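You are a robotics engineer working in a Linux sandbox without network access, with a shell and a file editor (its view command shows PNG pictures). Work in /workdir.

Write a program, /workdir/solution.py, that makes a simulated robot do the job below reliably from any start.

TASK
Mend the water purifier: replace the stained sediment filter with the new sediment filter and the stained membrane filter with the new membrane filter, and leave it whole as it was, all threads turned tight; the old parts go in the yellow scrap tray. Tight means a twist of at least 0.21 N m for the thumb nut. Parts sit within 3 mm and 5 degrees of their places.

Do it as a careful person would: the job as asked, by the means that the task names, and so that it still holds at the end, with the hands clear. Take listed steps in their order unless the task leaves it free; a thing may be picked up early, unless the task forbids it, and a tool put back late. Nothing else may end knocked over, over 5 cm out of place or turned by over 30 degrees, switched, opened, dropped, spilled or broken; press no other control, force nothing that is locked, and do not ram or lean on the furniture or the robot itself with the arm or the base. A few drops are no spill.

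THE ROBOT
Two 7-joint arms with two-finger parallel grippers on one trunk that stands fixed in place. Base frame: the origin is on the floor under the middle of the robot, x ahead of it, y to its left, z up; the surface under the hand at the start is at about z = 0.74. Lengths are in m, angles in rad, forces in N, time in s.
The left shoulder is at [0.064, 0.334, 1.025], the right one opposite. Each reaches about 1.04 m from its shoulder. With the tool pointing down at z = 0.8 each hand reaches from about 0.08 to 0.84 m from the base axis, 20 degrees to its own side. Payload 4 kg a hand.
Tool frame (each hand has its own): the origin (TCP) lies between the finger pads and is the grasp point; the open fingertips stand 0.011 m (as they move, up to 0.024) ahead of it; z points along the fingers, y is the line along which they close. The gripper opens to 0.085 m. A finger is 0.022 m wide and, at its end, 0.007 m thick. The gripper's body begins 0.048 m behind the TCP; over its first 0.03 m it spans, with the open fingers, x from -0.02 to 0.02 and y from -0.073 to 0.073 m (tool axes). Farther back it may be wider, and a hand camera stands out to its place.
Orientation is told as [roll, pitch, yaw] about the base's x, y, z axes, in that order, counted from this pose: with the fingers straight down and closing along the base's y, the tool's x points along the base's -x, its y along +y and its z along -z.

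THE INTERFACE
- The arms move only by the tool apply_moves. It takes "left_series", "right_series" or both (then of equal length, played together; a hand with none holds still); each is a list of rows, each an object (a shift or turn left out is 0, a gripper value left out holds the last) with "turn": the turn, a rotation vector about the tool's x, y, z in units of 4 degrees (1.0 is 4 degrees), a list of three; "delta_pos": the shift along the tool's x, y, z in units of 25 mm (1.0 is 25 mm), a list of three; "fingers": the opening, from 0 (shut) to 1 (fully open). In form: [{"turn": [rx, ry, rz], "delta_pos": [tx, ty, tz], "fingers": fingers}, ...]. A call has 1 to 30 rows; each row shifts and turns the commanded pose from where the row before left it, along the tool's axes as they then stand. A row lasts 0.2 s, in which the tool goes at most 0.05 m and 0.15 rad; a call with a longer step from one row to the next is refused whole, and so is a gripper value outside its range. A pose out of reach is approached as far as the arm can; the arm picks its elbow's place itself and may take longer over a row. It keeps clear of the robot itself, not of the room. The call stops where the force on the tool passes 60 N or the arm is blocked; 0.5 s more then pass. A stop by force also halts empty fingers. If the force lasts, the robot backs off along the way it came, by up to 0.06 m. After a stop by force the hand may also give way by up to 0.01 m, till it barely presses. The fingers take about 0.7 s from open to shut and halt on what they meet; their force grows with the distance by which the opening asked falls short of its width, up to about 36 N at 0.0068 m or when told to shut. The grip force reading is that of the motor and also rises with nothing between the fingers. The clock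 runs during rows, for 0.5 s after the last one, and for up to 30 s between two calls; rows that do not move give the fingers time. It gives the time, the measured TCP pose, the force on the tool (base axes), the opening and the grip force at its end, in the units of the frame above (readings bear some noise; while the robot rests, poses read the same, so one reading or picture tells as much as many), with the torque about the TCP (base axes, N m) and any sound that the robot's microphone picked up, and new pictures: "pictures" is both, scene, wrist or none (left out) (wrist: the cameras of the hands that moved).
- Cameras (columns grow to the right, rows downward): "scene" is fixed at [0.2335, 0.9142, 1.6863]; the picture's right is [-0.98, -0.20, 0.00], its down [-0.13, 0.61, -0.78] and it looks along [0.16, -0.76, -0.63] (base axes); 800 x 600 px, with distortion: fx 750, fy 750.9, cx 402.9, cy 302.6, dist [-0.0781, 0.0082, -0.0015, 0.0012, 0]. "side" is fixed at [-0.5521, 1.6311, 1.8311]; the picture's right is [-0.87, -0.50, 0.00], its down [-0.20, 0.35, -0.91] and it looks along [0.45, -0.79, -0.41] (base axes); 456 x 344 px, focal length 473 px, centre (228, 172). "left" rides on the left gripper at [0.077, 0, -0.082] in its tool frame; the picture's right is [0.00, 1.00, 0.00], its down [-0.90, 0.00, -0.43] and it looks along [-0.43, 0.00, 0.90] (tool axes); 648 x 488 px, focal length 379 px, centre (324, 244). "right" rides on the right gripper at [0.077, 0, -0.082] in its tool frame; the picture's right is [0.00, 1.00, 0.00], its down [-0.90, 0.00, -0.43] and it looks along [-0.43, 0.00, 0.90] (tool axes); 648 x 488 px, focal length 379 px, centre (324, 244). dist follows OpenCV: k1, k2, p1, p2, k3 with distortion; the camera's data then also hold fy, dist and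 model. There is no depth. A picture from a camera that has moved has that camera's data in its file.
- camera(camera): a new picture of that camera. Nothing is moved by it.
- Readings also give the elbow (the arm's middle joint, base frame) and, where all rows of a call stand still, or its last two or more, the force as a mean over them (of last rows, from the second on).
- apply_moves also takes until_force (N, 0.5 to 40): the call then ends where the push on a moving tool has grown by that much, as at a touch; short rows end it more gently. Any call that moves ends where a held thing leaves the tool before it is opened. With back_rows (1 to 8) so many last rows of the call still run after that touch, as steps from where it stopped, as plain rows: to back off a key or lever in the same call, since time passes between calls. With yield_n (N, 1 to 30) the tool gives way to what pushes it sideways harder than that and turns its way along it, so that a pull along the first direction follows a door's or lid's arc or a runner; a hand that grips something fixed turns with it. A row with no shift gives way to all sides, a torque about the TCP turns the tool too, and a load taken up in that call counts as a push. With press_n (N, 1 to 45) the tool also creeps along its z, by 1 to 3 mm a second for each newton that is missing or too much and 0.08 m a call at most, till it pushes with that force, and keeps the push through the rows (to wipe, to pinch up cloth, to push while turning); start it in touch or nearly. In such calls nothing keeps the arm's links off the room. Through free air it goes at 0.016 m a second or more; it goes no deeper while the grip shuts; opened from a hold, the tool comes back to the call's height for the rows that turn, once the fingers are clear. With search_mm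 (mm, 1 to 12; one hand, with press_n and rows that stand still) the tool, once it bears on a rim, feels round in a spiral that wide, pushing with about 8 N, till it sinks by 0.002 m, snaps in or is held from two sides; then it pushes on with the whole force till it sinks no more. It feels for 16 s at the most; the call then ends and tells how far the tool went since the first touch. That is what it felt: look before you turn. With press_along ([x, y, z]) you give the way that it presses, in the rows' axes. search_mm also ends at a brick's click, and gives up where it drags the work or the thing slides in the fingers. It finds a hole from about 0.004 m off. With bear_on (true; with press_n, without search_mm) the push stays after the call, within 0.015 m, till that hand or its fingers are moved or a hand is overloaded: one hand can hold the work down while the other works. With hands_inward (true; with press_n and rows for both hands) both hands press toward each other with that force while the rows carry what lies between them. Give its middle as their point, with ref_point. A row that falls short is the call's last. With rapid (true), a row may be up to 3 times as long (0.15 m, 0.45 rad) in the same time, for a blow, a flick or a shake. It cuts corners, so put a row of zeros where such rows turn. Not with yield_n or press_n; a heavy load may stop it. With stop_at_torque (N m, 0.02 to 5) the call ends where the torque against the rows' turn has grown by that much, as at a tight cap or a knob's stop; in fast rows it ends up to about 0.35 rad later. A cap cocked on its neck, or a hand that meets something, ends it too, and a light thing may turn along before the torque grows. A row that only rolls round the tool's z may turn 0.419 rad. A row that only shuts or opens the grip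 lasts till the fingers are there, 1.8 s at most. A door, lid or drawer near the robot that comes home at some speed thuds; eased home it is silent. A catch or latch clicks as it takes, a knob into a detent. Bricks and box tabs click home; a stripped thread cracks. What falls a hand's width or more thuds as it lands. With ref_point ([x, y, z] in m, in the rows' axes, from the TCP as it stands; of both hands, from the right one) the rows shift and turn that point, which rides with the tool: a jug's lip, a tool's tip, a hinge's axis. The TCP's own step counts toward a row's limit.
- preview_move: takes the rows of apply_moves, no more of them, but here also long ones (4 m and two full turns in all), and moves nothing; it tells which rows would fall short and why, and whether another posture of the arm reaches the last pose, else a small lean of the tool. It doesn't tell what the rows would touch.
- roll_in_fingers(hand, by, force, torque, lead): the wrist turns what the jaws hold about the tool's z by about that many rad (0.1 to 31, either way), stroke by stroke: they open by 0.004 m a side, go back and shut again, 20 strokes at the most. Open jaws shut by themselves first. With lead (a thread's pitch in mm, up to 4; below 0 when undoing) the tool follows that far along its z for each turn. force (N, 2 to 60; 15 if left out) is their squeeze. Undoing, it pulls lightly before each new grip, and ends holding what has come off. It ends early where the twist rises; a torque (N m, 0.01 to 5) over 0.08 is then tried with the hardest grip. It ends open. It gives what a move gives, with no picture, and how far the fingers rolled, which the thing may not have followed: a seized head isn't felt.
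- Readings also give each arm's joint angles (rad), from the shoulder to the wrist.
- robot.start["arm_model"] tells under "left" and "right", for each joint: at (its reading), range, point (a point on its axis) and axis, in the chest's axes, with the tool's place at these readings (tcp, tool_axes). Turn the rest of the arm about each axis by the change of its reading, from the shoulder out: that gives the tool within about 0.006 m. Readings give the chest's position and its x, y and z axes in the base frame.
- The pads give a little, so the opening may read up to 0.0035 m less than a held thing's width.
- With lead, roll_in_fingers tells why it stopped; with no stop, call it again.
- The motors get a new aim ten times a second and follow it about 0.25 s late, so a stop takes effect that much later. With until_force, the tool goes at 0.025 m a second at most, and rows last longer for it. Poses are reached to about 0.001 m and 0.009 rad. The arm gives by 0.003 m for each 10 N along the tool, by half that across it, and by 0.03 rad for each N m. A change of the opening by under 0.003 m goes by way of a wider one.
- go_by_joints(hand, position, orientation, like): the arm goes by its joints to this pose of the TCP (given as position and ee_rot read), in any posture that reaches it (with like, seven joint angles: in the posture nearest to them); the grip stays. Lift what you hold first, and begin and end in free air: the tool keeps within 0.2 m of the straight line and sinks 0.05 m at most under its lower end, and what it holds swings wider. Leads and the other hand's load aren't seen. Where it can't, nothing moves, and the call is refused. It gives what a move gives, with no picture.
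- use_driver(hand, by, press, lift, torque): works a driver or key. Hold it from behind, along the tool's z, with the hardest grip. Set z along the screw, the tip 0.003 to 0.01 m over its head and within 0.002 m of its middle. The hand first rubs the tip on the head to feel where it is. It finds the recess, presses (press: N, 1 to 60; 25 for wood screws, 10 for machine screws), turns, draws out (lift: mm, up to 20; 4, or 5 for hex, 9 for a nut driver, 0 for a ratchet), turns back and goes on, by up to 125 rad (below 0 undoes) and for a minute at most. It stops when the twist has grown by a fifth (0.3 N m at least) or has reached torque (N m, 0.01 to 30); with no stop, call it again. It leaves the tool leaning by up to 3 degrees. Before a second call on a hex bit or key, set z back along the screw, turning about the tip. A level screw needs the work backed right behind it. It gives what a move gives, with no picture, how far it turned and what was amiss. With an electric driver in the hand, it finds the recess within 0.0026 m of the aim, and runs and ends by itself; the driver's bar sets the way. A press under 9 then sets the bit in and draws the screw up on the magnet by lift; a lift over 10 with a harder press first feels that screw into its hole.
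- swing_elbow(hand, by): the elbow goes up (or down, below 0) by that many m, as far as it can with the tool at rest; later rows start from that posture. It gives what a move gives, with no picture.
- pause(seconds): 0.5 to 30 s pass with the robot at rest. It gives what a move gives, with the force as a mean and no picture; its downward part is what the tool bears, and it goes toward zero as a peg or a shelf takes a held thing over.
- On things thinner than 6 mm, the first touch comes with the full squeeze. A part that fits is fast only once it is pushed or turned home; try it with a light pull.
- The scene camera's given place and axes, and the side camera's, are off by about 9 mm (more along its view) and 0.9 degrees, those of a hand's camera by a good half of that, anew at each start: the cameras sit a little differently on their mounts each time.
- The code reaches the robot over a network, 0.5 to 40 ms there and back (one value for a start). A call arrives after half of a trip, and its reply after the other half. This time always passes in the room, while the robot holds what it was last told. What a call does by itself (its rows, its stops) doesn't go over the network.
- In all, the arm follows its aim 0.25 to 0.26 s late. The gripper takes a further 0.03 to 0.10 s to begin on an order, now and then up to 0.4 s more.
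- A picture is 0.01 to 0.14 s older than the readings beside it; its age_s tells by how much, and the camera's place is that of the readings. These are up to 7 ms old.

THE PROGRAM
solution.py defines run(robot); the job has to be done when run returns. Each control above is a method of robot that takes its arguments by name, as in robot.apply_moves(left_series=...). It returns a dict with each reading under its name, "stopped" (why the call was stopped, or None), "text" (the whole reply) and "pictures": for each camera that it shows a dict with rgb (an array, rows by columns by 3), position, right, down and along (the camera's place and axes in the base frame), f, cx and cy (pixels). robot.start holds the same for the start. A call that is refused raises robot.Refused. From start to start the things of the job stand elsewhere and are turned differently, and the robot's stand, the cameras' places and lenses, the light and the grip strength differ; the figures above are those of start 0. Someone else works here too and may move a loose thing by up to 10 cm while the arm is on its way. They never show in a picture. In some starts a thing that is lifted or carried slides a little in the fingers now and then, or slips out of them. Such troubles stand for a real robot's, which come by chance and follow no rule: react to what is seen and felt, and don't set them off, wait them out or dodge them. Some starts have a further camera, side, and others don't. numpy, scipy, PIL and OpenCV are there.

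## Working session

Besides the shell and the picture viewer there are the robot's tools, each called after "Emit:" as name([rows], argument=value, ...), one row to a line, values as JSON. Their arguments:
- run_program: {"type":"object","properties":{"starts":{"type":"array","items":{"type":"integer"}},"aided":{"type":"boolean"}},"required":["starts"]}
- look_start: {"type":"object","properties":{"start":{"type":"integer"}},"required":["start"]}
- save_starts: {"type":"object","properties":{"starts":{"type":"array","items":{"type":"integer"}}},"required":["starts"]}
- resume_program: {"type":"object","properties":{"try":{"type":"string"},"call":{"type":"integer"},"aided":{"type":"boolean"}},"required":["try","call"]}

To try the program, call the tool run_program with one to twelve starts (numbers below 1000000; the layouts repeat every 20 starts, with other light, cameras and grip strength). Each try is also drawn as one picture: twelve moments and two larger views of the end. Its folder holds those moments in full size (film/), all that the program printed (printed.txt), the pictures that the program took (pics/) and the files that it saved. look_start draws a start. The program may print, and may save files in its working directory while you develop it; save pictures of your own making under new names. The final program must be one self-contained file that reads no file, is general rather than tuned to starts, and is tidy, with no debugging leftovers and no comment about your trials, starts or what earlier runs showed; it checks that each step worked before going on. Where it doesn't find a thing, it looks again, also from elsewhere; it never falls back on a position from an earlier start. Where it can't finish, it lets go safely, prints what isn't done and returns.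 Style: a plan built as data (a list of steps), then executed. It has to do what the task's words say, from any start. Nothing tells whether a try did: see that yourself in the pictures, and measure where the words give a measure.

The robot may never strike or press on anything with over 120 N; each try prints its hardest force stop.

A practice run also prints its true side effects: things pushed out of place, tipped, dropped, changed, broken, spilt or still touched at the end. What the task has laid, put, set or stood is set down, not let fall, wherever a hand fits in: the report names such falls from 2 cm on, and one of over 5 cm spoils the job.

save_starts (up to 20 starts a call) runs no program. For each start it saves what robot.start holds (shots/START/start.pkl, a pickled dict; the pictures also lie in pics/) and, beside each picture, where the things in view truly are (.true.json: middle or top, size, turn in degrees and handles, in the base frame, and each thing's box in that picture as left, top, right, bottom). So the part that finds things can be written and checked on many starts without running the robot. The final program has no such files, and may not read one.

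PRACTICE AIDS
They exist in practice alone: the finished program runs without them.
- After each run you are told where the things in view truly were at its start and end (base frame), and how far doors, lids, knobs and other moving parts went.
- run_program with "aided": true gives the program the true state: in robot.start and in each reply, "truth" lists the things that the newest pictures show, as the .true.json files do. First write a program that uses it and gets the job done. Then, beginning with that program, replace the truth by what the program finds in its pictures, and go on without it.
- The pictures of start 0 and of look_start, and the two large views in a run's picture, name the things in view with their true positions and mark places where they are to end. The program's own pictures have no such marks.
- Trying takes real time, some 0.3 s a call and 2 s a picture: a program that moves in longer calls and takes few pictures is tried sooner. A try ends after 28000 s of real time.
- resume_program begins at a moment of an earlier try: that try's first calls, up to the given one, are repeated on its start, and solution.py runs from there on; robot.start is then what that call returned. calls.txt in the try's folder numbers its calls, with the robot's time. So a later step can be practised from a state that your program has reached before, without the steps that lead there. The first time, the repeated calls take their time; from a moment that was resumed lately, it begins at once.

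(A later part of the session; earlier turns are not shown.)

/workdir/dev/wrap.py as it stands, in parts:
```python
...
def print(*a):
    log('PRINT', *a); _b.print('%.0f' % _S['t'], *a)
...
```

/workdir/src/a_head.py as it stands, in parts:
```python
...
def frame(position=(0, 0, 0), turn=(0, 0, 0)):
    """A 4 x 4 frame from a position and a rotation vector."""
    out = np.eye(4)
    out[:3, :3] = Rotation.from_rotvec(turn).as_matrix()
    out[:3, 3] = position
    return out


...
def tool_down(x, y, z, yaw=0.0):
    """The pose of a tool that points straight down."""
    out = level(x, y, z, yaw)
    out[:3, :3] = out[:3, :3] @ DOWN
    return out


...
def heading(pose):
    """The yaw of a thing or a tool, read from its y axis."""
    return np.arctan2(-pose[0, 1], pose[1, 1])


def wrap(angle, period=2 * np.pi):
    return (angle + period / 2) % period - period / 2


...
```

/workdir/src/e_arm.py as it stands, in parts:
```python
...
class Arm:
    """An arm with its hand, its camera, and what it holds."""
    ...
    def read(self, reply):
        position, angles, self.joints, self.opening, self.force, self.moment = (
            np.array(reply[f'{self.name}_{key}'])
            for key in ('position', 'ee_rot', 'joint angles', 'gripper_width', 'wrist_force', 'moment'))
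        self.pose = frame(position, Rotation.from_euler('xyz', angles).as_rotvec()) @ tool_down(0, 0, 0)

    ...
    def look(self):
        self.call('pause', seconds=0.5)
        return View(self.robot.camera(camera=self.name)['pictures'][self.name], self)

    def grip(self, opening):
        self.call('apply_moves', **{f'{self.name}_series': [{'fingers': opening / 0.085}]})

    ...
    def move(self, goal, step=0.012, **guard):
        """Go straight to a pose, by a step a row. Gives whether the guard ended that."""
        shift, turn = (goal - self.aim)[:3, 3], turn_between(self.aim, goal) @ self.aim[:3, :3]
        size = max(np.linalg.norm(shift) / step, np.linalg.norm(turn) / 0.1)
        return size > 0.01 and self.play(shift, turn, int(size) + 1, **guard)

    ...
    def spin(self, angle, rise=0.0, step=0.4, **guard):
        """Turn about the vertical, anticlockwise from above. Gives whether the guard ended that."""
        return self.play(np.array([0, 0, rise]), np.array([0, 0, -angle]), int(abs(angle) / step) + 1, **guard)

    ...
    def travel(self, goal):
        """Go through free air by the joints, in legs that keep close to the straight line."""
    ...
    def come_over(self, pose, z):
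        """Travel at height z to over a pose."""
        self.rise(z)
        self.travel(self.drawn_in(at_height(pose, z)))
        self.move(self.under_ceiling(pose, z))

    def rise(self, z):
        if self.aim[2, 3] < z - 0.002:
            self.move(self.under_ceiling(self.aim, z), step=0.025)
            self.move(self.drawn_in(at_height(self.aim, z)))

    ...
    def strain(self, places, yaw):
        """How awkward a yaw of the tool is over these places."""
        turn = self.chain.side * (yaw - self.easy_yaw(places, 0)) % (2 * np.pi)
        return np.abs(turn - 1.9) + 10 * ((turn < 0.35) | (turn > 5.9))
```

```bash
cd /workdir; sed -e "s/\['left_mean force: [^']*', 'right_mean force://" -e "s/'\]//" runs/016_start0/printed.txt | cut -c1-220 | grep -v "^left_\|^chest\|^right_\(pos\|ee\|joint\|elbow\|wrist\|gripper\)"
```

```text
--- nut 0
-2.735 aim -2.734 M [-0.12 -0.06  0.06] F [3.5 0.1 1.3] 0.0287 -128.0  [2.27, -0.08, 1.74] 
t: 26.7
right_mean force: [2.27, -0.08, 1.74]
right_moment: [-0.12, -0.06, 0.06]
right joints allow a turn about the tool's z of: [3.142, -3.491]
-2.707 aim -2.709 M [-0.1  -0.03  0.01] F [ 0.8 -1.   3.3] 0.0282 -128.0  [0.91, -0.59, 2.51] 
-2.681 aim -2.684 M [-0.07  0.    0.04] F [ 0.7 -1.2  2.5] 0.028 -128.0  [0.97, -0.66, 2.7] 
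-2.663 aim -2.659 M [-0.04 -0.02  0.  ] F [ 0.1 -1.   2.1] 0.028 -128.0  [0.29, -0.82, 3.1] 
-2.637 aim -2.634 M [ 0.15  0.   -0.04] F [-0.6 -1.3  3.4] 0.028 -126.0  [0.55, -0.8, 2.69] 
-2.613 aim -2.609 M [ 0.01 -0.03  0.  ] F [0.5 0.1 2.9] 0.028 -125.0  [0.42, -0.67, 3.12] 
-2.587 aim -2.584 M [ 0.07 -0.03 -0.03] F [ 1.2 -1.4  3.2] 0.028 -124.0  [0.76, -0.9, 3.1] 
-2.557 aim -2.559 M [ 0.03  0.02 -0.04] F [ 0.1 -0.8  2.4] 0.028 -122.0  [1.21, -0.9, 2.96] 
-2.539 aim -2.534 M [ 0.   -0.03 -0.03] F [ 0.6 -1.4  3. ] 0.028 -121.0  [1.04, -0.67, 3.16] 
-2.510 aim -2.509 M [-0.01  0.02 -0.03] F [ 1.  -0.2  2.5] 0.028 -119.0  [0.52, -0.3, 3.19] 
-2.482 aim -2.484 M [ 0.03  0.04 -0.02] F [0.  0.8 2.3] 0.028 -118.0  [0.72, -0.07, 2.94] 
-2.461 aim -2.459 M [ 0.05  0.04 -0.05] F [ 0.4 -1.8  2.8] 0.028 -117.0  [0.18, -1.74, 3.15] 
-2.437 aim -2.434 M [ 0.1   0.02 -0.02] F [-0.6 -1.6  3.8] 0.028 -115.0  [0.32, -2.13, 3.54] 
-2.410 aim -2.409 M [-0.03 -0.09 -0.02] F [ 0.1 -0.3  3.4] 0.028 -114.0  [0.63, -0.62, 3.11] 
-2.383 aim -2.384 M [ 0.13  0.02 -0.01] F [-0.6 -2.4  2.5] 0.028 -112.0  [-0.13, -1.75, 3.13] 
-2.366 aim -2.359 M [ 0.09  0.07 -0.05] F [ 0.2 -2.8  3.6] 0.028 -112.0  [0.06, -1.82, 2.99] 
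-2.335 aim -2.334 M [ 0.06 -0.01 -0.06] F [ 0.3 -1.8  3.8] 0.028 -110.0  [0.06, -1.91, 3.21] 
-2.309 aim -2.309 M [ 0.08  0.   -0.02] F [-0.3 -3.   2.7] 0.028 -108.0  [0.35, -2.43, 2.93] 
-2.283 aim -2.284 M [0.09 0.   0.  ] F [ 1.  -2.4  2.9] 0.028 -107.0  [0.55, -2.25, 3.2] 
-2.260 aim -2.259 M [ 0.02  0.   -0.03] F [ 0.  -2.5  3.6] 0.028 -106.0  [0.63, -2.27, 3.46] 
-2.239 aim -2.234 M [ 0.05  0.01 -0.02] F [ 1.1 -1.9  3.6] 0.028 -105.0  [-0.04, -2.36, 4.6] 
-2.215 aim -2.209 M [ 0.03  0.02 -0.02] F [ 0.1 -1.7  3.3] 0.028 -103.0  [0.57, -1.98, 2.99] 
-2.191 aim -2.184 M [ 0.05  0.03 -0.03] F [ 0.8 -1.2  2.7] 0.028 -102.0  [0.59, -2.39, 3.16] 
-2.164 aim -2.159 M [ 0.   -0.05 -0.02] F [ 0.2 -0.2  2.4] 0.028 -100.0  [0.61, -0.82, 3.03] 
-2.135 aim -2.134 M [ 0.04  0.04 -0.01] F [ 0.6 -1.6  3.2] 0.028 -99.0  [0.46, -2.19, 3.28] 
-2.038 aim -2.034 M [ 0.01 -0.02 -0.02] F [-0.6 -2.2  3.4] 0.028 -93.0  [0.26, -2.34, 3.0] 
-1.939 aim -1.934 M [ 0.01  0.09 -0.05] F [ 0.6 -1.9  3.3] 0.028 -87.0  [0.29, -2.19, 3.23] 
-1.834 aim -1.834 M [-0.02  0.16 -0.09] F [ 0.  -2.2  3.6] 0.028 -81.0  [0.72, -2.74, 3.38] 
-1.739 aim -1.734 M [ 0.   -0.02  0.  ] F [ 0.8 -3.5  3.5] 0.028 -76.0  [0.26, -2.88, 2.6] 
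back
-1.831 aim -1.834 M [0.07 0.08 0.01] F [ 0.  -1.3  1.9] 0.028 -81.0  [-0.27, -2.59, 2.79] 
-1.932 aim -1.934 M [0.21 0.11 0.03] F [ 0.3 -2.6  2.7] 0.028 -87.0  [0.39, -3.05, 2.82] 
-2.033 aim -2.034 M [0.03 0.02 0.01] F [ 0.9 -2.4  3. ] 0.028 -93.0  [0.44, -2.42, 2.94] 
-2.133 aim -2.134 M [0.   0.03 0.03] F [ 0.6 -1.9  3.6] 0.028 -99.0  [0.08, -2.58, 3.4] 
-2.147 aim -2.146 M [0.02 0.01 0.04] F [-0.4 -2.7  2.6] 0.028 -99.0  [0.31, -2.68, 3.01] 
-2.156 aim -2.158 M [ 0.03 -0.02  0.05] F [-0.1 -1.7  2.7] 0.028 -100.0  [0.29, -2.13, 3.34] 
-2.170 aim -2.170 M [0.06 0.03 0.01] F [-0.1 -2.2  2.9] 0.028 -101.0  [-0.25, -2.75, 3.16] 
-2.177 aim -2.182 M [0.02 0.02 0.02] F [ 0.2 -1.1  4.1] 0.028 -101.0  [0.3, -0.91, 2.79] 
-2.192 aim -2.194 M [-0.04  0.03  0.02] F [ 0.3 -0.7  3.7] 0.028 -102.0  [0.36, -1.07, 3.17] 
-2.205 aim -2.206 M [ 0.02 -0.02  0.  ] F [ 0.2 -1.8  3.2] 0.028 -103.0  [0.62, -1.31, 2.88] 
-2.217 aim -2.218 M [0.   0.   0.03] F [ 0.6 -0.5  3.7] 0.028 -104.0  [0.66, -1.08, 2.86] 
-2.231 aim -2.230 M [0.05 0.04 0.05] F [ 0.8 -1.6  2.2] 0.028 -104.0  [0.73, -2.47, 3.31] 
-2.239 aim -2.242 M [0.   0.17 0.01] F [ 0.7 -3.   3.7] 0.028 -105.0  [0.52, -2.82, 3.15] 
-2.256 aim -2.254 M [-0.01  0.02  0.04] F [-0.4 -2.7  2.4] 0.028 -106.0  [0.36, -3.44, 2.82] 
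-2.265 aim -2.266 M [0.25 0.06 0.01] F [ 1.  -3.   3.2] 0.028 -106.0  [0.28, -2.86, 2.95] 
-2.272 aim -2.278 M [ 0.05 -0.01  0.02] F [ 0.4 -3.4  3.2] 0.028 -107.0  [0.7, -2.75, 3.16] 
-2.292 aim -2.290 M [-0.03  0.16  0.01] F [-0.4 -3.5  4.1] 0.028 -108.0  [0.65, -2.8, 3.65] 
-2.300 aim -2.302 M [ 0.24  0.1  -0.02] F [ 0.4 -2.1  1.4] 0.028 -108.0  [0.43, -3.44, 2.89] 
-2.311 aim -2.314 M [-0.04  0.01  0.07] F [ 0.3 -1.9  3.7] 0.028 -109.0  [0.61, -1.59, 2.99] 
-2.323 aim -2.326 M [0.   0.01 0.03] F [ 0.8 -1.5  3.2] 0.028 -110.0  [0.44, -1.28, 3.09] 
-2.337 aim -2.338 M [-0.02  0.07  0.05] F [ 0.7 -1.8  2.9] 0.028 -110.0  [0.52, -1.52, 3.02] 
-2.347 aim -2.350 M [ 0.02 -0.01  0.04] F [ 0.8 -1.6  3.3] 0.028 -111.0  [0.57, -1.5, 2.88] 
-2.365 aim -2.362 M [0.   0.06 0.03] F [ 1.2 -0.9  3.1] 0.028 -112.0  [0.61, -1.65, 3.18] 
-2.372 aim -2.374 M [-0.03 -0.03  0.02] F [ 1.8 -2.7  3. ] 0.028 -112.0  [0.75, -1.64, 3.21] 
-2.388 aim -2.386 M [ 0.   -0.01  0.03] F [ 1.  -1.8  2.4] 0.028 -113.0  [0.69, -1.32, 2.9] 
-2.396 aim -2.398 M [0.03 0.05 0.06] F [ 1.  -3.2  4.1] 0.028 -114.0  [0.49, -2.85, 3.12] 
-2.409 aim -2.410 M [0.   0.02 0.01] F [ 0.5 -2.1  2.6] 0.028 -115.0  [0.83, -2.78, 3.0] 
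-2.421 aim -2.422 M [ 0.04 -0.01  0.07] F [ 1.3 -2.1  3.1] 0.028 -115.0  [0.68, -2.96, 2.99] 
-2.435 aim -2.434 M [0.02 0.01 0.04] F [ 0.  -0.6  4.5] 0.028 -116.0  [0.81, -1.09, 3.15] 
-2.442 aim -2.446 M [-0.04  0.    0.02] F [ 0.2 -1.   3.1] 0.028 -117.0  [0.46, -1.26, 3.14] 
-2.461 aim -2.458 M [-0.01  0.02  0.05] F [ 1.6 -0.5  3.2] 0.028 -118.0  [0.87, -1.15, 3.05] 
-2.468 aim -2.470 M [-0.03 -0.01  0.05] F [ 0.8 -1.8  2.6] 0.028 -118.0  [0.47, -0.93, 3.25] 
-2.478 aim -2.482 M [0.01 0.01 0.09] F [ 0.6 -1.9  3.2] 0.028 -119.0  [0.54, -1.11, 2.71] 
-2.496 aim -2.494 M [ 0.02 -0.02  0.1 ] F [-0.1 -1.6  3.1] 0.028 -120.0  [0.61, -0.89, 3.08] 
-2.503 aim -2.506 M [-0.04  0.02  0.05] F [ 0.3 -1.4  2.7] 0.028 -120.0  [0.53, -1.18, 2.95] 
-2.522 aim -2.518 M [-0.03 -0.04  0.08] F [ 0.1 -0.6  2.6] 0.028 -121.0  [0.61, -1.08, 3.04] 
-2.531 aim -2.530 M [-0.04  0.05  0.02] F [ 0.1 -1.7  3.6] 0.028 -122.0  [0.64, -1.0, 2.84] 
-2.541 aim -2.542 M [0.01 0.01 0.05] F [ 1.8 -1.1  3.2] 0.028 -122.0  [0.38, -1.46, 2.76] 
-2.552 aim -2.554 M [ 0.   -0.02  0.06] F [ 0.6 -1.7  2.4] 0.028 -123.0  [0.8, -1.33, 3.29] 
-2.564 aim -2.566 M [-0.01 -0.02  0.04] F [ 1.2 -1.   3.1] 0.028 -124.0  [0.82, -1.23, 3.19] 
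-2.583 aim -2.578 M [-0.04 -0.02  0.06] F [ 0.2 -1.8  2.8] 0.028 -125.0  [0.46, -1.2, 3.06] 
-2.590 aim -2.590 M [ 0.   -0.02  0.04] F [ 0.2 -0.7  2.2] 0.028 -125.0  [0.58, -1.41, 3.3] 
-2.601 aim -2.602 M [-0.06 -0.03  0.06] F [-0.3 -0.2  3.3] 0.0275 -126.0  [0.46, -1.34, 3.32] 
-2.616 aim -2.614 M [ 0.   -0.01  0.05] F [ 1.4 -1.2  3.1] 0.0275 -127.0  [0.66, -1.36, 3.01] 
-2.623 aim -2.626 M [0.01 0.   0.05] F [ 0.7 -1.4  3.2] 0.0275 -127.0  [0.88, -1.18, 3.22] 
-2.639 aim -2.638 M [-0.03 -0.02  0.04] F [ 1.5 -1.8  3.1] 0.0275 -128.0  [0.2, -1.09, 3.35] 
-2.650 aim -2.650 M [0.01 0.01 0.08] F [ 0.9 -1.1  2.5] 0.0275 -129.0  [0.26, -0.96, 2.85] 
-2.665 aim -2.662 M [0.01 0.04 0.06] F [ 1.1 -1.5  3.2] 0.0275 -129.0  [0.75, -0.67, 3.02] 
-2.672 aim -2.674 M [0.01 0.   0.06] F [ 0.7 -0.6  3.3] 0.0275 -130.0  [0.6, -1.07, 3.39] 
-2.689 aim -2.686 M [0.04 0.01 0.07] F [ 1.1 -0.8  2.8] 0.0275 -131.0  [0.28, -1.23, 2.62] 
-2.696 aim -2.698 M [0.01 0.06 0.09] F [ 0.5 -1.   3.3] 0.0275 -131.0  [0.81, -1.07, 3.14] 
-2.712 aim -2.710 M [-0.01 -0.01  0.05] F [ 0.7 -0.6  3.9] 0.0275 -132.0  [0.56, -1.35, 3.21] 
-2.721 aim -2.722 M [ 0.01 -0.02  0.1 ] F [ 1.  -1.9  3.2] 0.0275 -133.0  [0.77, -1.45, 2.91] 
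-2.732 aim -2.734 M [-0.04 -0.02  0.1 ] F [ 1.6 -0.7  2.6] 0.0275 -133.0  [0.89, -1.67, 2.83] 
-2.745 aim -2.746 M [0.   0.   0.07] F [ 1.5 -2.   2.1] 0.0275 -134.0  [0.94, -1.93, 3.17] 
-2.756 aim -2.758 M [-0.02  0.01  0.06] F [ 0.3 -2.2  3.6] 0.0275 -135.0  [1.02, -1.83, 3.26] 
-2.773 aim -2.770 M [0.04 0.05 0.06] F [ 1.1 -1.6  3.7] 0.0275 -136.0  [0.87, -1.91, 3.05] 
-2.780 aim -2.782 M [ 0.   -0.05  0.06] F [ 1.  -2.   3.5] 0.0275 -136.0  [1.07, -1.61, 3.24] 
-2.796 aim -2.794 M [-0.01 -0.05  0.09] F [-0.1 -1.1  2. ] 0.0275 -137.0  [0.78, -1.29, 2.88] 
-2.807 aim -2.806 M [0.01 0.01 0.05] F [ 0.4 -1.6  2.4] 0.0275 -138.0  [1.07, -1.3, 2.53] 
-2.815 aim -2.818 M [-0.07  0.01  0.08] F [ 1.  -1.3  3.6] 0.0275 -138.0  [0.71, -1.44, 2.85] 
-2.831 aim -2.830 M [0.07 0.05 0.05] F [-0.9 -1.5  4.7] 0.0275 -139.0  [0.23, -0.84, 2.97] 
-2.841 aim -2.842 M [0.   0.01 0.12] F [ 1.6 -0.9  3.2] 0.0275 -140.0  [0.42, -0.69, 3.06] 
-2.855 aim -2.854 M [-0.04  0.02  0.07] F [ 0.9 -1.4  2.6] 0.0275 -140.0  [0.46, -0.71, 2.95] 
-2.867 aim -2.866 M [ 0.29 -0.05  0.09] F [-0.1 -0.6  2.8] 0.0275 -141.0  [0.07, -0.81, 3.03] 
-2.877 aim -2.878 M [-0.13  0.    0.11] F [ 1.5 -0.2  1.9] 0.0275 -142.0  [0.65, -0.53, 3.07] 
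-2.890 aim -2.890 M [ 0.25 -0.14  0.11] F [ 0.7 -1.1  3.8] 0.0275 -142.0  [0.58, -0.14, 2.98] 
-2.901 aim -2.902 M [-0.2   0.01  0.1 ] F [0.8 0.9 2.7] 0.0275 -143.0  [0.5, -0.66, 2.74] 
-2.918 aim -2.914 M [ 0.12 -0.17  0.15] F [ 0.7 -0.2  2.9] 0.0275 -144.0  [0.12, -0.25, 2.83] 
-2.925 aim -2.926 M [-0.11  0.1   0.05] F [-0.1  0.5  3.4] 0.0275 -144.0  [0.18, -0.21, 3.24] 
-2.941 aim -2.938 M [ 0.01 -0.15  0.14] F [0.3 0.1 2.3] 0.0275 -145.0  [0.12, -0.37, 2.93] 
-2.950 aim -2.950 M [-0.17  0.14  0.17] F [0.4 0.7 2.1] 0.0275 -146.0  [0.73, 0.09, 3.26] 
-2.965 aim -2.962 M [ 0.26 -0.06  0.07] F [ 0.2 -0.3  3.2] 0.0275 -147.0  [0.09, -0.14, 3.05] 
-2.974 aim -2.974 M [ 0.29 -0.14  0.08] F [ 0.1 -0.2  3.7] 0.0275 -147.0  [0.01, 0.08, 3.41] 
-2.990 aim -2.986 M [ 0.09 -0.01  0.1 ] F [2.1 0.2 1.8] 0.0275 -148.0  [0.39, 0.11, 3.24] 
-2.995 aim -2.998 M [ 0.29 -0.12  0.08] F [0.7 0.2 2.8] 0.0275 -148.0  [0.13, -0.21, 3.18] 
-3.011 aim -3.010 M [-0.08  0.09  0.07] F [-0.8  0.2  4.8] 0.0281 -149.0  [0.18, 0.02, 3.18] 
-3.025 aim -3.022 M [0.   0.05 0.12] F [0.6 1.2 1.3] 0.0281 -150.0  [0.34, -0.28, 2.89] 
-3.030 aim -3.034 M [ 0.39 -0.12  0.06] F [-0.8 -1.   3.2] 0.0281 -150.0  [0.67, -0.11, 2.81] 
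-3.046 aim -3.046 M [ 0.29 -0.04  0.09] F [-3.8 -2.2  4.6] 0.0281 -151.0  [-1.86, -1.12, 3.29] 
-3.058 aim -3.058 M [0.13 0.04 0.1 ] F [-0.5  0.2  3.7] 0.0281 -152.0  [0.62, 0.18, 3.18] 
-3.071 aim -3.070 M [ 0.21 -0.18  0.13] F [-0.7 -0.2  4.8] 0.0281 -153.0  [0.18, 0.26, 3.13] 
-3.079 aim -3.082 M [ 0.38 -0.13  0.11] F [-0.4 -0.7  4.6] 0.0281 -153.0  [0.43, -0.08, 3.19] 
-3.093 aim -3.094 M [ 0.28 -0.19  0.14] F [-1.2 -1.   3.2] 0.0281 -154.0  [0.54, -0.23, 3.33] 
-3.107 aim -3.106 M [ 0.27 -0.13  0.07] F [ 0.9 -0.2  1.5] 0.0281 -155.0  [0.48, -0.17, 3.0] 
-3.121 aim -3.118 M [ 0.21 -0.17  0.15] F [ 0.  -0.9  1.7] 0.0281 -155.0  [0.15, -0.19, 3.15] 
-3.126 aim -3.130 M [ 0.25 -0.16  0.09] F [ 0.  -1.4  3. ] 0.0281 -156.0  [0.31, -0.07, 3.0] 
-3.138 aim 3.141 M [ 0.31 -0.19  0.1 ] F [-1.4 -0.8  3.7] 0.0281 -156.0  [0.14, 0.41, 3.21] 
3.131 aim 3.129 M [-0.01  0.04  0.16] F [-1.7 -0.9  3.5] 0.0281 -157.0  [0.86, 0.41, 3.24] 
3.119 aim 3.117 M [-0.24  0.22  0.17] F [0.3 0.4 3.2] 0.0281 -158.0  [0.37, -0.09, 3.34] 
3.105 aim 3.105 M [ 0.22 -0.22  0.14] F [0.6 0.3 2.5] 0.0281 -159.0  [0.51, 0.04, 3.41] 
3.093 aim 3.093 M [-0.2   0.22  0.14] F [0.9 0.5 0.2] 0.0281 -159.0  [0.37, 0.38, 1.11] 
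3.080 aim 3.081 M [ 0.24 -0.2   0.23] F [-1.2  0.2  1.4] 0.0281 -160.0  [0.03, 0.12, 0.62] 
3.069 aim 3.069 M [-0.13  0.02  0.17] F [ 1.1 -0.2 -0.4] 0.0281 -161.0  [0.05, -0.22, 0.55] 
--- nut 1
-2.733 aim -2.734 M [ 0.12  0.01 -0.05] F [-0.7  0.7  0.4] 0.0289 -128.0  [-0.6, 1.47, 0.33] 
t: 201.6
right_mean force: [-0.6, 1.47, 0.33]
right_moment: [0.12, 0.01, -0.05]
right joints allow a turn about the tool's z of: [4.363, -2.967]
-2.634 aim -2.634 M [-0.13 -0.09  0.04] F [0.  0.8 0.1] 0.0282 -127.0  [0.74, 0.78, 0.46] 
-2.530 aim -2.534 M [-0.19 -0.1  -0.01] F [2.7 0.4 0.1] 0.0282 -121.0  [2.38, 0.05, 0.2] 
-2.436 aim -2.434 M [-0.05 -0.1   0.05] F [2.8 1.3 0. ] 0.0282 -116.0  [2.79, 1.31, 0.28] 
-2.335 aim -2.334 M [-0.19 -0.06  0.07] F [ 4.5  1.5 -0.5] 0.0282 -110.0  [3.48, 1.05, -0.02] 
-2.232 aim -2.234 M [ 0.05  0.   -0.03] F [3.6 0.1 0.7] 0.0282 -104.0  [3.68, 1.27, -0.09] 
-2.136 aim -2.134 M [ 0.02 -0.03  0.04] F [ 2.3  1.8 -0.3] 0.0282 -99.0  [2.94, 1.49, 0.14] 
-2.037 aim -2.034 M [ 0.14 -0.08 -0.08] F [2.9 0.8 0.5] 0.0282 -93.0  [3.1, 0.91, 0.11] 
-1.936 aim -1.934 M [-0.03 -0.01  0.04] F [0.1 0.  0.3] 0.0282 -87.0  [0.88, 0.16, 0.02] 
-1.834 aim -1.834 M [0.01 0.02 0.  ] F [-0.3  3.3  0.3] 0.0282 -82.0  [0.48, 2.95, -0.08] 
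-1.735 aim -1.734 M [-0.08 -0.05  0.07] F [ 1.2  3.6 -0.6] 0.0282 -76.0  [0.7, 2.66, -0.1] 
t: 231.4
right_mean force: [0.02, -0.11, -0.06]
right_moment: [0.02, -0.01, 0.01]
fingers rolled: 1.798
strokes: 3
stopped: the twist at the wrist rose to the torque asked for
-2.559 aim -2.558 M [-0.05 -0.02 -0.39] F [ 0.6 -0.6 -0.1] 0.0275 -170.0  [-0.3, 0.11, 0.59] 
-2.536 aim -2.533 M [-0.34 -0.28  0.09] F [-1.2  0.8  0. ] 0.0275 -169.0  [-0.6, 0.29, 0.75] 
-2.508 aim -2.508 M [-0.32 -0.41  0.05] F [-0.4  1.5  0.1] 0.028 -167.0  [-0.54, 0.33, 0.42] 
-2.484 aim -2.483 M [-0.09 -0.28  0.2 ] F [-1.2  1.4  0.1] 0.028 -166.0  [-0.36, -0.04, 1.03] 
-2.459 aim -2.458 M [ 0.22  0.1  -0.13] F [-1.7 -1.   1.7] 0.028 -164.0  [-0.55, 0.22, 0.83] 
-2.437 aim -2.433 M [ 0.29  0.37 -0.22] F [-0.9 -0.7  2.3] 0.028 -163.0  [-0.36, 0.21, 1.23] 
-2.412 aim -2.408 M [ 0.22  0.24 -0.18] F [-1.  -0.7  2. ] 0.028 -162.0  [-0.19, 0.18, 1.01] 
-2.386 aim -2.383 M [-0.1  -0.36  0.1 ] F [-1.4  0.9 -0.2] 0.028 -160.0  [-0.2, 0.36, 0.99] 
-2.363 aim -2.358 M [-0.14 -0.34  0.02] F [-0.7  0.5  0.5] 0.028 -159.0  [-0.27, -0.04, 0.82] 
-2.335 aim -2.333 M [-0.21 -0.42  0.08] F [-1.1  1.  -0.5] 0.028 -157.0  [-0.48, -0.35, 0.88] 
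-2.311 aim -2.308 M [ 0.19  0.03 -0.05] F [-1.6  0.6  3.1] 0.028 -156.0  [0.36, -0.09, 0.87] 
-2.285 aim -2.283 M [-0.14  0.04 -0.18] F [1.5 1.  0.4] 0.028 -154.0  [0.44, 0.13, -0.3] 
-2.259 aim -2.258 M [-0.09 -0.34  0.16] F [-1.  -0.5  0.1] 0.028 -153.0  [-0.55, -0.01, 1.07] 
-2.234 aim -2.233 M [-0.25 -0.12  0.01] F [-1.1  1.2  0.3] 0.028 -151.0  [-2.86, -0.16, 1.73] 
-2.211 aim -2.208 M [-0.14  0.23 -0.2 ] F [ 1.6  0.2 -0.8] 0.028 -150.0  [-0.48, 0.1, 0.78] 
-2.182 aim -2.183 M [-0.05 -0.31  0.15] F [-0.4  0.5 -2.1] 0.0276 -148.0  [0.22, 0.41, -0.77] 
-2.157 aim -2.158 M [ 0.17  0.39 -0.25] F [ 1.7 -0.5  0.1] 0.0276 -147.0  [0.38, 0.31, -0.09] 
-2.131 aim -2.133 M [-0.11  0.2  -0.18] F [ 2.3  0.4 -3.8] 0.0276 -145.0  [0.19, 0.17, -1.87] 
-2.108 aim -2.108 M [-0.21  0.01 -0.02] F [ 2.   0.6 -5.2] 0.0276 -144.0  [0.31, 0.52, -2.01] 
-2.080 aim -2.083 M [-0.18 -0.27  0.1 ] F [ 0.5  1.4 -4.4] 0.0276 -142.0  [-0.01, 0.17, -2.1] 
-2.054 aim -2.058 M [-0.2  -0.05  0.05] F [-2.3  0.4 -1.1] 0.0276 -141.0  [-2.95, -0.47, -0.41] 
-2.033 aim -2.033 M [ 0.15  0.22 -0.17] F [-6.5 -3.1  0.3] 0.0276 -140.0  [-5.06, -1.22, 0.71] 
-2.011 aim -2.008 M [ 0.05  0.13 -0.2 ] F [-5.7 -1.4  0.4] 0.0276 -138.0  [-5.74, -1.32, -0.23] 
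-1.986 aim -1.983 M [-0.23  0.    0.07] F [-3.4 -1.  -0.9] 0.0276 -137.0  [-5.43, -1.43, -0.19] 
```

```bash
cd /workdir; cat > dev/x2.py <<'E'

def run(robot):
    np.set_printoptions(suppress=True, linewidth=200)
    arm = Arm(robot, 'right'); l = Arm(robot, 'left'); l.travel(l.rest)
    tr = robot.start['truth']
    nuts = [x for x in tr if x['name'] == 'thumb nut']; b = [x for x in tr if x['name'] == 'purifier base'][0]
    out = open('log.txt', 'w')
    def rep(tag, c, n=4):
        ms, ex = [arm.moment[2]], []
        for i in range(n):
            r = robot.pause(seconds=0.5); arm.read(r); ms.append(arm.moment[2]); ex += [l for l in r['text'].split('\n') if 'heard' in l]
        t = [x for x in r.get('truth', []) if x['name'] == 'thumb nut' and np.hypot(*(np.array(x['centre'][:2]) - c)) < 0.02]
        bb = [x['yaw'] for x in r.get('truth', []) if x['name'] == 'purifier base']
        print(tag, '%.3f lag %.3f' % (heading(arm.pose), wrap(heading(arm.pose) - heading(arm.aim))), 'Mz %.2f' % np.mean(ms), np.array(ms), arm.opening, t and t[0]['yaw'], bb, r['right_mean force'], ex, file=out, flush=True)
    call = robot.apply_moves
    for k, nut in enumerate(nuts[::-1]):
        c = np.array(nut['centre'][:2]); yaw = np.radians(b['yaw'])
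        yaw = min((yaw + 0.4, yaw + 0.4 + np.pi), key=lambda y: arm.strain(c, y))
        arm.come_over(tool_down(*c, 0.933, yaw), 0.99); arm.grip(0.042); arm.look()
        arm.move(tool_down(*c, 0.933, yaw), step=0.005, until_force=5); arm.grip(0)
        rep('start', c)
        if k == 0:
            arm.spin(0.3, step=0.1); home = arm.aim
            for thr, step in ((0.1, 0.03), (0.15, 0.03), (0.2, 0.03), (0.25, 0.03), (0.3, 0.03), (0.3, 0.1), (0.4, 0.03)):
                rep('loose', c, 1)
                s = arm.spin(-29.5 * 0.07, step=step * 1.0001, stop_at_torque=thr) if step > 0.05 else None
                if s is None:
                    arm.spin(-0.3, step=0.1)
                    for j in range(2):
                        s = arm.spin(-0.88, step=step, stop_at_torque=thr)
                        if s: break
                rep(f'thr {thr} step {step} stopped {s} {j}', c)
                arm.move(home)
            arm.spin(-0.9, step=0.1)
        else:
            for i in range(36):
                r = robot.apply_moves(right_series=[{'turn': [0, 0, 0.04 / np.radians(4)]}] * 2); arm.read(r); arm.aim = arm.aim @ frame(turn=(0, 0, 0.08))
                rep('step ' + str([l for l in r['text'].split('\n') if 'heard' in l]) + str(r['stopped']), c, 3)
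        arm.grip(0.042); arm.rise(0.99)
E
cat src/a_head.py src/b_models.py src/c_vision.py src/e_arm.py dev/x2.py > solution.py
```

```text
(no output)
```

Emit:
run_program(starts=[0], aided=true)

```text
start 0: the simulator could not run this start; take another
```

```bash
cd /workdir; cat $(ls -d runs/* | tail -1)/log.txt | cut -c1-200
```

```text
start -1.833 lag 0.001 Mz 0.02 [ 0.03 -0.03  0.05 -0.01  0.05] 0.0277 -128.0 [-128.0] [0.92, -0.52, 0.28] []
loose -1.533 lag 0.001 Mz -0.03 [-0.03 -0.02] 0.0277 -111.0 [-128.0] [2.6, 0.02, 0.04] []
thr 0.1 step 0.03 stopped True 0 -2.306 lag 0.003 Mz -0.03 [-0.12  0.11 -0.15  0.1  -0.07] 0.0277 -155.0 [-128.0] [-0.19, 0.18, 1.07] []
loose -1.529 lag 0.005 Mz -0.02 [-0.05  0.02] 0.0277 -110.0 [-128.0] [0.33, 0.31, 0.03] []
thr 0.15 step 0.03 stopped True 0 -2.473 lag 0.002 Mz 0.09 [0.03 0.12 0.12 0.09 0.09] 0.0277 -164.0 [-128.0] [-0.14, 0.19, 0.65] []
loose -1.527 lag 0.007 Mz -0.01 [ 0.01 -0.02] 0.0277 -110.0 [-128.0] [-0.06, 0.08, -0.24] []
```

Emit:
run_program(starts=[20], aided=true)

```text
start 20: the program ran to its end; ended at 319 s after 231 calls; force stops 0; side effects: none; picture: runs/018_start20/film.png
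truly, at the start (base frame, m): purifier base middle [0.449, -0.055, 0.829], turned -128.0 degrees; sediment filter middle [0.43, 0.192, 0.816], turned -139.0 degrees; carbon filter middle [0.473, -0.025, 0.846], turned -128.0 degrees; membrane filter middle [0.532, 0.203, 0.816], turned -15.0 degrees; polishing filter middle [0.379, -0.144, 0.846], turned -128.0 degrees; clamp plate middle [0.449, -0.055, 0.912], turned -128.0 degrees; link pipe middle [0.496, 0.005, 0.923], turned -128.0 degrees; link pipe middle [0.402, -0.114, 0.923], turned -128.0 degrees; thumb nut middle [0.548, 0.071, 0.914], turned -128.0 degrees; thumb nut middle [0.351, -0.18, 0.914], turned -128.0 degrees; stained sediment filter middle [0.52, 0.035, 0.846], turned -128.0 degrees; stained membrane filter middle [0.426, -0.084, 0.846], turned -128.0 degrees; scrap top [0.482, -0.359, 0.744], turned -97.0 degrees; yellow scrap tray middle [0.482, -0.359, 0.762], turned -97.0 degrees
truly, at the end (base frame, m): purifier base middle [0.449, -0.055, 0.829], turned -128.0 degrees; sediment filter middle [0.43, 0.192, 0.816], turned -139.0 degrees; carbon filter middle [0.473, -0.025, 0.846], turned -128.0 degrees; membrane filter middle [0.532, 0.203, 0.816], turned -15.0 degrees; polishing filter middle [0.379, -0.144, 0.846], turned -128.0 degrees; clamp plate middle [0.45, -0.055, 0.912], turned -128.0 degrees; link pipe middle [0.496, 0.005, 0.923], turned -128.0 degrees; link pipe middle [0.403, -0.114, 0.923], turned -128.0 degrees; thumb nut middle [0.548, 0.071, 0.914], turned 177.0 degrees; thumb nut middle [0.351, -0.18, 0.914], turned -161.0 degrees; stained sediment filter middle [0.52, 0.035, 0.846], turned -128.0 degrees; stained membrane filter middle [0.426, -0.084, 0.846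], turned -128.0 degrees; scrap top [0.482, -0.359, 0.744], turned -97.0 degrees; purifier leaflet middle [0.742, 0.008, 0.873], turned -89.0 degrees; black can cover middle [0.55, 0.305, 0.762], turned -90.0 degrees; blue lock grip middle [0.425, 0.29, 0.752], turned -90.0 degrees
```

```bash
cd /workdir; ls -d runs/* | tail -2; cat $(ls -d runs/* | tail -1)/log.txt | cut -c1-200
```

```text
runs/017_start0
runs/018_start20
start -1.832 lag 0.002 Mz -0.03 [-0.08  0.01  0.03 -0.05 -0.06] 0.0275 -128.0 [-128.0] [-0.9, 0.21, 0.53] []
loose -1.537 lag -0.003 Mz -0.03 [-0.03 -0.03] 0.0275 -111.0 [-128.0] [-0.19, -3.01, 0.33] []
thr 0.1 step 0.03 stopped True 0 -2.009 lag 0.002 Mz -0.03 [-0.16  0.    0.05 -0.13  0.1 ] 0.0275 -138.0 [-128.0] [0.55, 0.09, 0.79] []
loose -1.527 lag 0.007 Mz -0.06 [-0.06 -0.06] 0.0275 -111.0 [-128.0] [0.03, -3.01, 2.83] []
thr 0.15 step 0.03 stopped True 0 -2.391 lag 0.002 Mz 0.02 [-0.03  0.14 -0.02 -0.04  0.07] 0.0275 -160.0 [-128.0] [0.17, 0.02, 0.78] []
loose -1.533 lag 0.001 Mz -0.03 [-0.01 -0.04] 0.0275 -110.0 [-128.0] [-0.65, -2.35, 3.48] []
thr 0.2 step 0.03 stopped True 0 -2.500 lag 0.001 Mz 0.01 [-0.1   0.05  0.02  0.05  0.01] 0.0275 -166.0 [-128.0] [-0.02, 0.12, 0.81] []
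loose -1.527 lag 0.007 Mz -0.03 [-0.04 -0.01] 0.0275 -110.0 [-128.0] [-1.71, -3.26, 0.96] []
thr 0.25 step 0.03 stopped True 1 -2.848 lag 0.009 Mz 0.06 [-0.32  0.02  0.15  0.19  0.26] 0.0275 175.0 [-128.0] [0.01, -0.27, 1.04] []
loose -1.522 lag 0.012 Mz 0.01 [-0.04  0.06] 0.0275 -110.0 [-128.0] [-2.39, -3.0, 0.95] []
thr 0.3 step 0.03 stopped True 0 -2.580 lag 0.001 Mz 0.02 [-0.14 -0.11 -0.01  0.18  0.2 ] 0.0275 -170.0 [-128.0] [0.25, -0.15, 0.08] []
loose -1.534 lag 0.000 Mz 0.01 [-0.04  0.06] 0.0275 -110.0 [-128.0] [-3.0, -3.68, 4.08] []
thr 0.3 step 0.1 stopped True 0 -2.581 lag 0.004 Mz -0.03 [-0.21 -0.18  0.03  0.08  0.15] 0.0275 -170.0 [-128.0] [0.18, -0.28, 0.31] []
loose -1.523 lag 0.011 Mz -0.01 [-0.08  0.06] 0.0275 -110.0 [-128.0] [-2.34, -1.1, 1.03] []
thr 0.4 step 0.03 stopped True 1 3.060 lag 0.011 Mz 0.03 [-0.12 -0.08  0.08  0.17  0.12] 0.0282 154.0 [-128.0] [-0.06, -0.55, 1.02] []
start -1.836 lag -0.002 Mz -0.02 [-0.05 -0.1   0.03  0.01  0.01] 0.0275 -128.0 [-128.0] [2.55, 0.13, -0.02] []
step []None -1.911 lag 0.003 Mz 0.07 [ 0.11  0.07  0.14 -0.02] 0.0275 -132.0 [-128.0] [0.04, 0.13, 0.06] []
step []None -1.993 lag 0.001 Mz 0.11 [ 0.25  0.13 -0.03  0.09] 0.0275 -137.0 [-128.0] [3.52, 1.02, 0.01] []
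step []None -2.075 lag -0.001 Mz 0.17 [0.27 0.05 0.19 0.16] 0.0275 -141.0 [-128.0] [3.8, -1.01, -0.22] []
step []None -2.154 lag 0.000 Mz 0.14 [ 0.32  0.14 -0.02  0.12] 0.0275 -146.0 [-128.0] [0.95, -3.03, -0.26] []
step []None -2.231 lag 0.003 Mz 0.17 [0.39 0.24 0.   0.03] 0.0275 -150.0 [-128.0] [0.43, -4.0, -0.59] []
step []None -2.311 lag 0.003 Mz 0.24 [0.44 0.11 0.14 0.26] 0.0275 -154.0 [-128.0] [0.59, -3.78, -0.09] []
step []None -2.387 lag 0.007 Mz 0.22 [0.47 0.36 0.05 0.01] 0.0279 -158.0 [-128.0] [0.05, -0.63, 0.03] []
step []None -2.466 lag 0.008 Mz 0.26 [0.3  0.44 0.25 0.06] 0.0279 -162.0 [-128.0] [-0.19, -0.37, 0.39] []
step []None -2.550 lag 0.004 Mz 0.30 [0.42 0.24 0.33 0.23] 0.0279 -167.0 [-128.0] [0.26, -0.37, 0.32] []
step []None -2.621 lag 0.013 Mz 0.35 [0.62 0.5  0.17 0.13] 0.0279 -171.0 [-128.0] [0.2, 0.3, 2.51] []
step []None -2.704 lag 0.010 Mz 0.40 [0.78 0.57 0.1  0.13] 0.0279 -175.0 [-128.0] [-0.27, 0.04, 0.5] []
step []None -2.787 lag 0.007 Mz 0.48 [0.67 0.33 0.4  0.53] 0.0283 -177.0 [-128.0] [0.47, 0.03, 0.36] []
step []None -2.868 lag 0.006 Mz 0.29 [0.3  0.18 0.26 0.42] 0.0295 -177.0 [-128.0] [-0.27, -0.31, -2.61] []
step []None -2.944 lag 0.010 Mz 0.32 [0.49 0.33 0.18 0.28] 0.0296 -178.0 [-128.0] [-1.98, -0.27, -2.65] []
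step []None -3.032 lag 0.002 Mz 0.26 [ 0.46  0.4  -0.04  0.21] 0.0301 -178.0 [-128.0] [1.08, -0.18, -0.29] []
step []None -3.112 lag 0.002 Mz 0.19 [0.44 0.26 0.03 0.04] 0.0301 -178.0 [-128.0] [0.07, -0.13, -0.39] []
step []None 3.089 lag -0.000 Mz 0.09 [ 0.3   0.   -0.08  0.13] 0.0297 -178.0 [-128.0] [0.02, -0.31, 0.09] []
step []None 3.009 lag -0.000 Mz -0.03 [ 0.06  0.13 -0.15 -0.16] 0.0297 -178.0 [-128.0] [-0.59, -0.09, 0.11] []
step []None 2.929 lag -0.000 Mz -0.07 [-0.06 -0.07 -0.09 -0.04] 0.0286 -178.0 [-128.0] [-0.2, -0.01, 2.41] []
step []None 2.847 lag -0.002 Mz -0.09 [-0.02 -0.24 -0.06 -0.04] 0.0281 -177.0 [-128.0] [-0.77, 0.57, 0.25] []
step []None 2.778 lag 0.009 Mz 0.26 [ 0.54  0.28  0.28 -0.05] 0.0281 -177.0 [-128.0] [0.2, -0.19, 2.3] []
step []None 2.702 lag 0.013 Mz 0.45 [0.7  0.43 0.34 0.34] 0.0281 -180.0 [-128.0] [0.2, -0.09, 2.53] []
step []None 2.618 lag 0.009 Mz 0.35 [0.63 0.27 0.35 0.17] 0.0288 180.0 [-128.0] [-0.12, -0.01, 0.29] []
step []None 2.536 lag 0.007 Mz 0.25 [0.29 0.27 0.31 0.12] 0.0291 179.0 [-128.0] [-0.09, -0.48, -0.23] []
step []None 2.456 lag 0.007 Mz 0.27 [0.45 0.22 0.18 0.24] 0.0297 179.0 [-128.0] [-0.24, 2.82, 0.18] []
step []None 2.373 lag 0.004 Mz 0.17 [0.34 0.11 0.21 0.  ] 0.0299 179.0 [-128.0] [1.34, -2.01, 0.06] []
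step []None 2.292 lag 0.003 Mz 0.12 [ 0.22  0.28 -0.07  0.07] 0.0299 179.0 [-128.0] [-0.27, 0.19, 0.72] []
step []None 2.210 lag 0.001 Mz 0.01 [ 0.22 -0.11 -0.05  0.  ] 0.0296 179.0 [-128.0] [-0.15, -0.06, 0.49] []
step []None 2.129 lag -0.000 Mz -0.03 [ 0.18 -0.07 -0.01 -0.23] 0.0293 179.0 [-128.0] [-0.41, 0.74, 0.52] []
step []None 2.044 lag -0.005 Mz -0.14 [ 0.1  -0.13 -0.33 -0.18] 0.0285 179.0 [-128.0] [-0.11, -0.15, 0.36] []
step []None 1.970 lag 0.001 Mz 0.05 [ 0.08 -0.01  0.07  0.05] 0.0278 179.0 [-128.0] [0.14, -0.73, 0.7] []
step []None 1.902 lag 0.013 Mz 0.47 [0.8  0.57 0.17 0.36] 0.0278 179.0 [-128.0] [0.33, 2.75, 0.43] []
step []None 1.820 lag 0.011 Mz 0.51 [0.7  0.46 0.47 0.4 ] 0.0288 178.0 [-128.0] [-0.04, -0.28, 0.49] []
step []None 1.737 lag 0.008 Mz 0.26 [0.35 0.41 0.21 0.08] 0.0293 178.0 [-128.0] [-0.45, 0.14, -0.21] []
step []None 1.660 lag 0.011 Mz 0.28 [0.49 0.36 0.13 0.15] 0.0297 177.0 [-128.0] [3.33, 1.81, -0.24] []
step []None 1.574 lag 0.005 Mz 0.24 [0.44 0.39 0.03 0.1 ] 0.0299 177.0 [-128.0] [3.49, 1.63, -0.16] []
```

```bash
cd /workdir; awk '/STEP 11/,0' runs/014_start0/log.txt | sed 's/head pan, tilt: \[[^]]*\]//' | cut -c1-260 | head -36
```

```text
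 378  676.5 STEP 11 put_in new membrane filter cpu 46
 379  682.0    r joints [ 339.5 -280.7 1199.6] rot [0.0, 0.0, -0.597] F [-0.7, 0.5, 0.6] M [0.02, -0.03, 0.0] w 0.0801 elb [  4 -21 143]
 380  685.7    l joints [ 431.4  312.4 1127.1] rot [0.002, 0.0, 1.101] F [0.7, -0.3, -0.1] M [0.0, -0.02, -0.02] w 0.0799 elb [ 13  40 144]
 381  688.3    l joints [ 532.6  205.3 1075. ] rot [0.002, -0.002, 1.569] F [-0.1, 0.3, -0.2] M [0.02, -0.04, 0.0] w 0.0799 elb [ 25  34 140]
 382  689.0    l grip [ 532.5  205.3 1075. ] rot [0.002, -0.002, 1.569] F [-0.2, -0.2, -0.2] M [0.02, 0.01, -0.02] w 0.0799 elb [ 25  34 140]
 384  690.0 LOOK left 
 384  690.0   fit new membrane filter sup 0.79 moved [-1.4 -1.9  0. ] at [531.5 203.4 740. ] 4.6 err [-0.5  0.4 -0.5] 0.0 tilt 0
 385  693.7    l rows15 [531.5 203.7 905.1] rot [0.002, -0.002, 1.567] F [-0.1, 0.5, -0.1] M [0.0, 0.0, -0.02] w 0.0799 elb [ 30  34 137]
 387  694.7 LOOK left 
 387  694.7   fit new membrane filter sup 0.61 moved [ 0.3 -0.6  0. ] at [531.8 202.7 740. ] -6.4 err [-0.2 -0.3 -0.5] 0.0 tilt 0
 388  695.6    l rows1 [531.5 203.9 905.3] rot [0.002, -0.002, 1.569] F [0.3, -0.1, -0.3] M [0.01, -0.01, -0.03] w 0.0799 elb [ 30  34 137]
 389  698.3    l rows11 until_force=5 [531.3 202.9 856.3] rot [0.002, -0.002, 1.569] F [-0.8, 0.6, -0.8] M [-0.01, -0.04, 0.05] w 0.0799 elb [ 32  34 136]
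 390  699.9    l grip [531.4 202.9 856.3] rot [0.002, -0.002, 1.569] F [0.1, 0.1, 1.0] M [0.0, 0.01, 0.01] w 0.0515 elb [ 32  34 136]
 391  701.9    l rows7 until_force=12 [531.1 202.9 885.8] rot [0.002, -0.002, 1.569] F [0.1, 0.5, -2.2] M [0.02, -0.02, 0.02] w 0.0515 elb [ 30  34 137]
 392  704.8    l rows8 [ 531.3  201.9 1076.6] rot [-0.002, 0.0, 1.567] F [-0.7, -0.1, 0.1] M [0.0, 0.01, 0.0] w 0.0 elb [ 25  34 140] heard: thud stopped in row 8 (left hand): the held thing left the tool; the commanded pose is now the measured one
 392  704.8 PRINT put_in: the new membrane filter slipped out of the fingers
 393  705.9    l grip [ 531.4  201.9 1076.6] rot [-0.002, 0.0, 1.567] F [0.5, 0.4, -0.6] M [-0.01, 0.01, 0.03] w 0.0447 elb [ 25  34 140]
 394  708.5    l joints [ 430.5  310.7 1128.4] rot [0.003, 0.002, 1.099] F [-1.3, -0.8, 0.9] M [0.04, -0.03, 0.0] w 0.0447 elb [ 13  40 144]
 395  712.2    l joints [ 329.3  420.5 1180. ] rot [-0.004, -0.004, 0.605] F [0.1, -0.3, 0.6] M [-0.01, -0.01, 0.02] w 0.0447 elb [  2  43 143]
 396  713.1    r joints [ 340.4 -260.2 1219.8] rot [-0.001, 0.0, -0.599] F [0.3, 0.7, 0.4] M [0.02, 0.01, -0.02] w 0.0801 elb [  5 -21 143]
 398  714.2 LOOK right 
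 398  714.2   fit new membrane filter sup 0.19 moved [11.8 -2.7 -0. ] at [405.8 -93.7 740. ] 0.2 err [-185.2 -214.7   49.5] 0.0 tilt 90
 398  714.2   fit new membrane filter sup 0.34 moved [ 2.5 -3.7  0. ] at [705.5  16.3 740. ] -0.1 err [ 114.5 -104.7   49.5] 0.0 tilt 90
 398  714.2   fit new membrane filter sup 0.34 moved [23.5  8.3  0. ] at [705.5  16.3 740. ] -0.0 err [ 114.5 -104.7   49.5] 0.0 tilt 90
 398  714.2   fit new membrane filter sup 0.00 moved [-1.3  7.8 -0. ] at [ 383.7 -614.2  740. ] -0.0 err [-207.3 -735.2   49.5] 0.0 tilt 90
 399  717.8    r joints [ 460.6 -269.4 1169.7] rot [-0.003, -0.005, -0.59] F [0.2, -0.9, 0.6] M [0.04, -0.04, 0.01] w 0.0801 elb [ 15 -23 142]
 400  719.5    r joints [ 580.4 -280.2 1119.5] rot [-0.003, 0.0, -0.601] F [0.2, -0.7, -1.2] M [-0.02, -0.02, 0.02] w 0.0801 elb [ 28 -21 136]
 402  720.5 LOOK right 
 402  720.5   fit new membrane filter sup 0.00 moved [0. 0. 0.] at [ 607. -574.  740.] -0.0 err [  16.  -695.    49.5] 0.0 tilt 90
 402  720.5   fit new membrane filter sup 0.24 moved [-6.2 -1.4  0. ] at [ 843.8 -212.4  740. ] 0.1 err [ 252.8 -333.4   49.5] 0.0 tilt 90
 402  720.5   fit new membrane filter sup 0.00 moved [-11.3  15.   -0. ] at [ 688.7 -547.   740. ] -0.0 err [  97.7 -668.    49.5] 0.0 tilt 90
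 402  720.5   fit new membrane filter sup 0.00 moved [-11.   -6.5   0. ] at [ 704.  -595.5  740. ] 0.0 err [ 113.  -716.5   49.5] 0.0 tilt 90
 403  723.4    r joints [ 560.   -49.1 1119.5] rot [0.0, 0.0, 0.002] F [0.5, -0.7, 1.1] M [-0.01, -0.01, -0.02] w 0.0801 elb [ 28 -18 134]
 405  724.4 LOOK right 
 405  724.4   fit new membrane filter sup 0.15 moved [ 3.8 12.3 -0. ] at [589.8  89.3 740. ] 0.7 err [ -1.2 -31.7  49.5] 0.0 tilt 90
 405  724.4   fit new membrane filter sup 0.18 moved [ 9.8 -1.  -0. ] at [577.8  88.  740. ] 0.3 err [-13.2 -33.   49.5] 0.0 tilt 90
```

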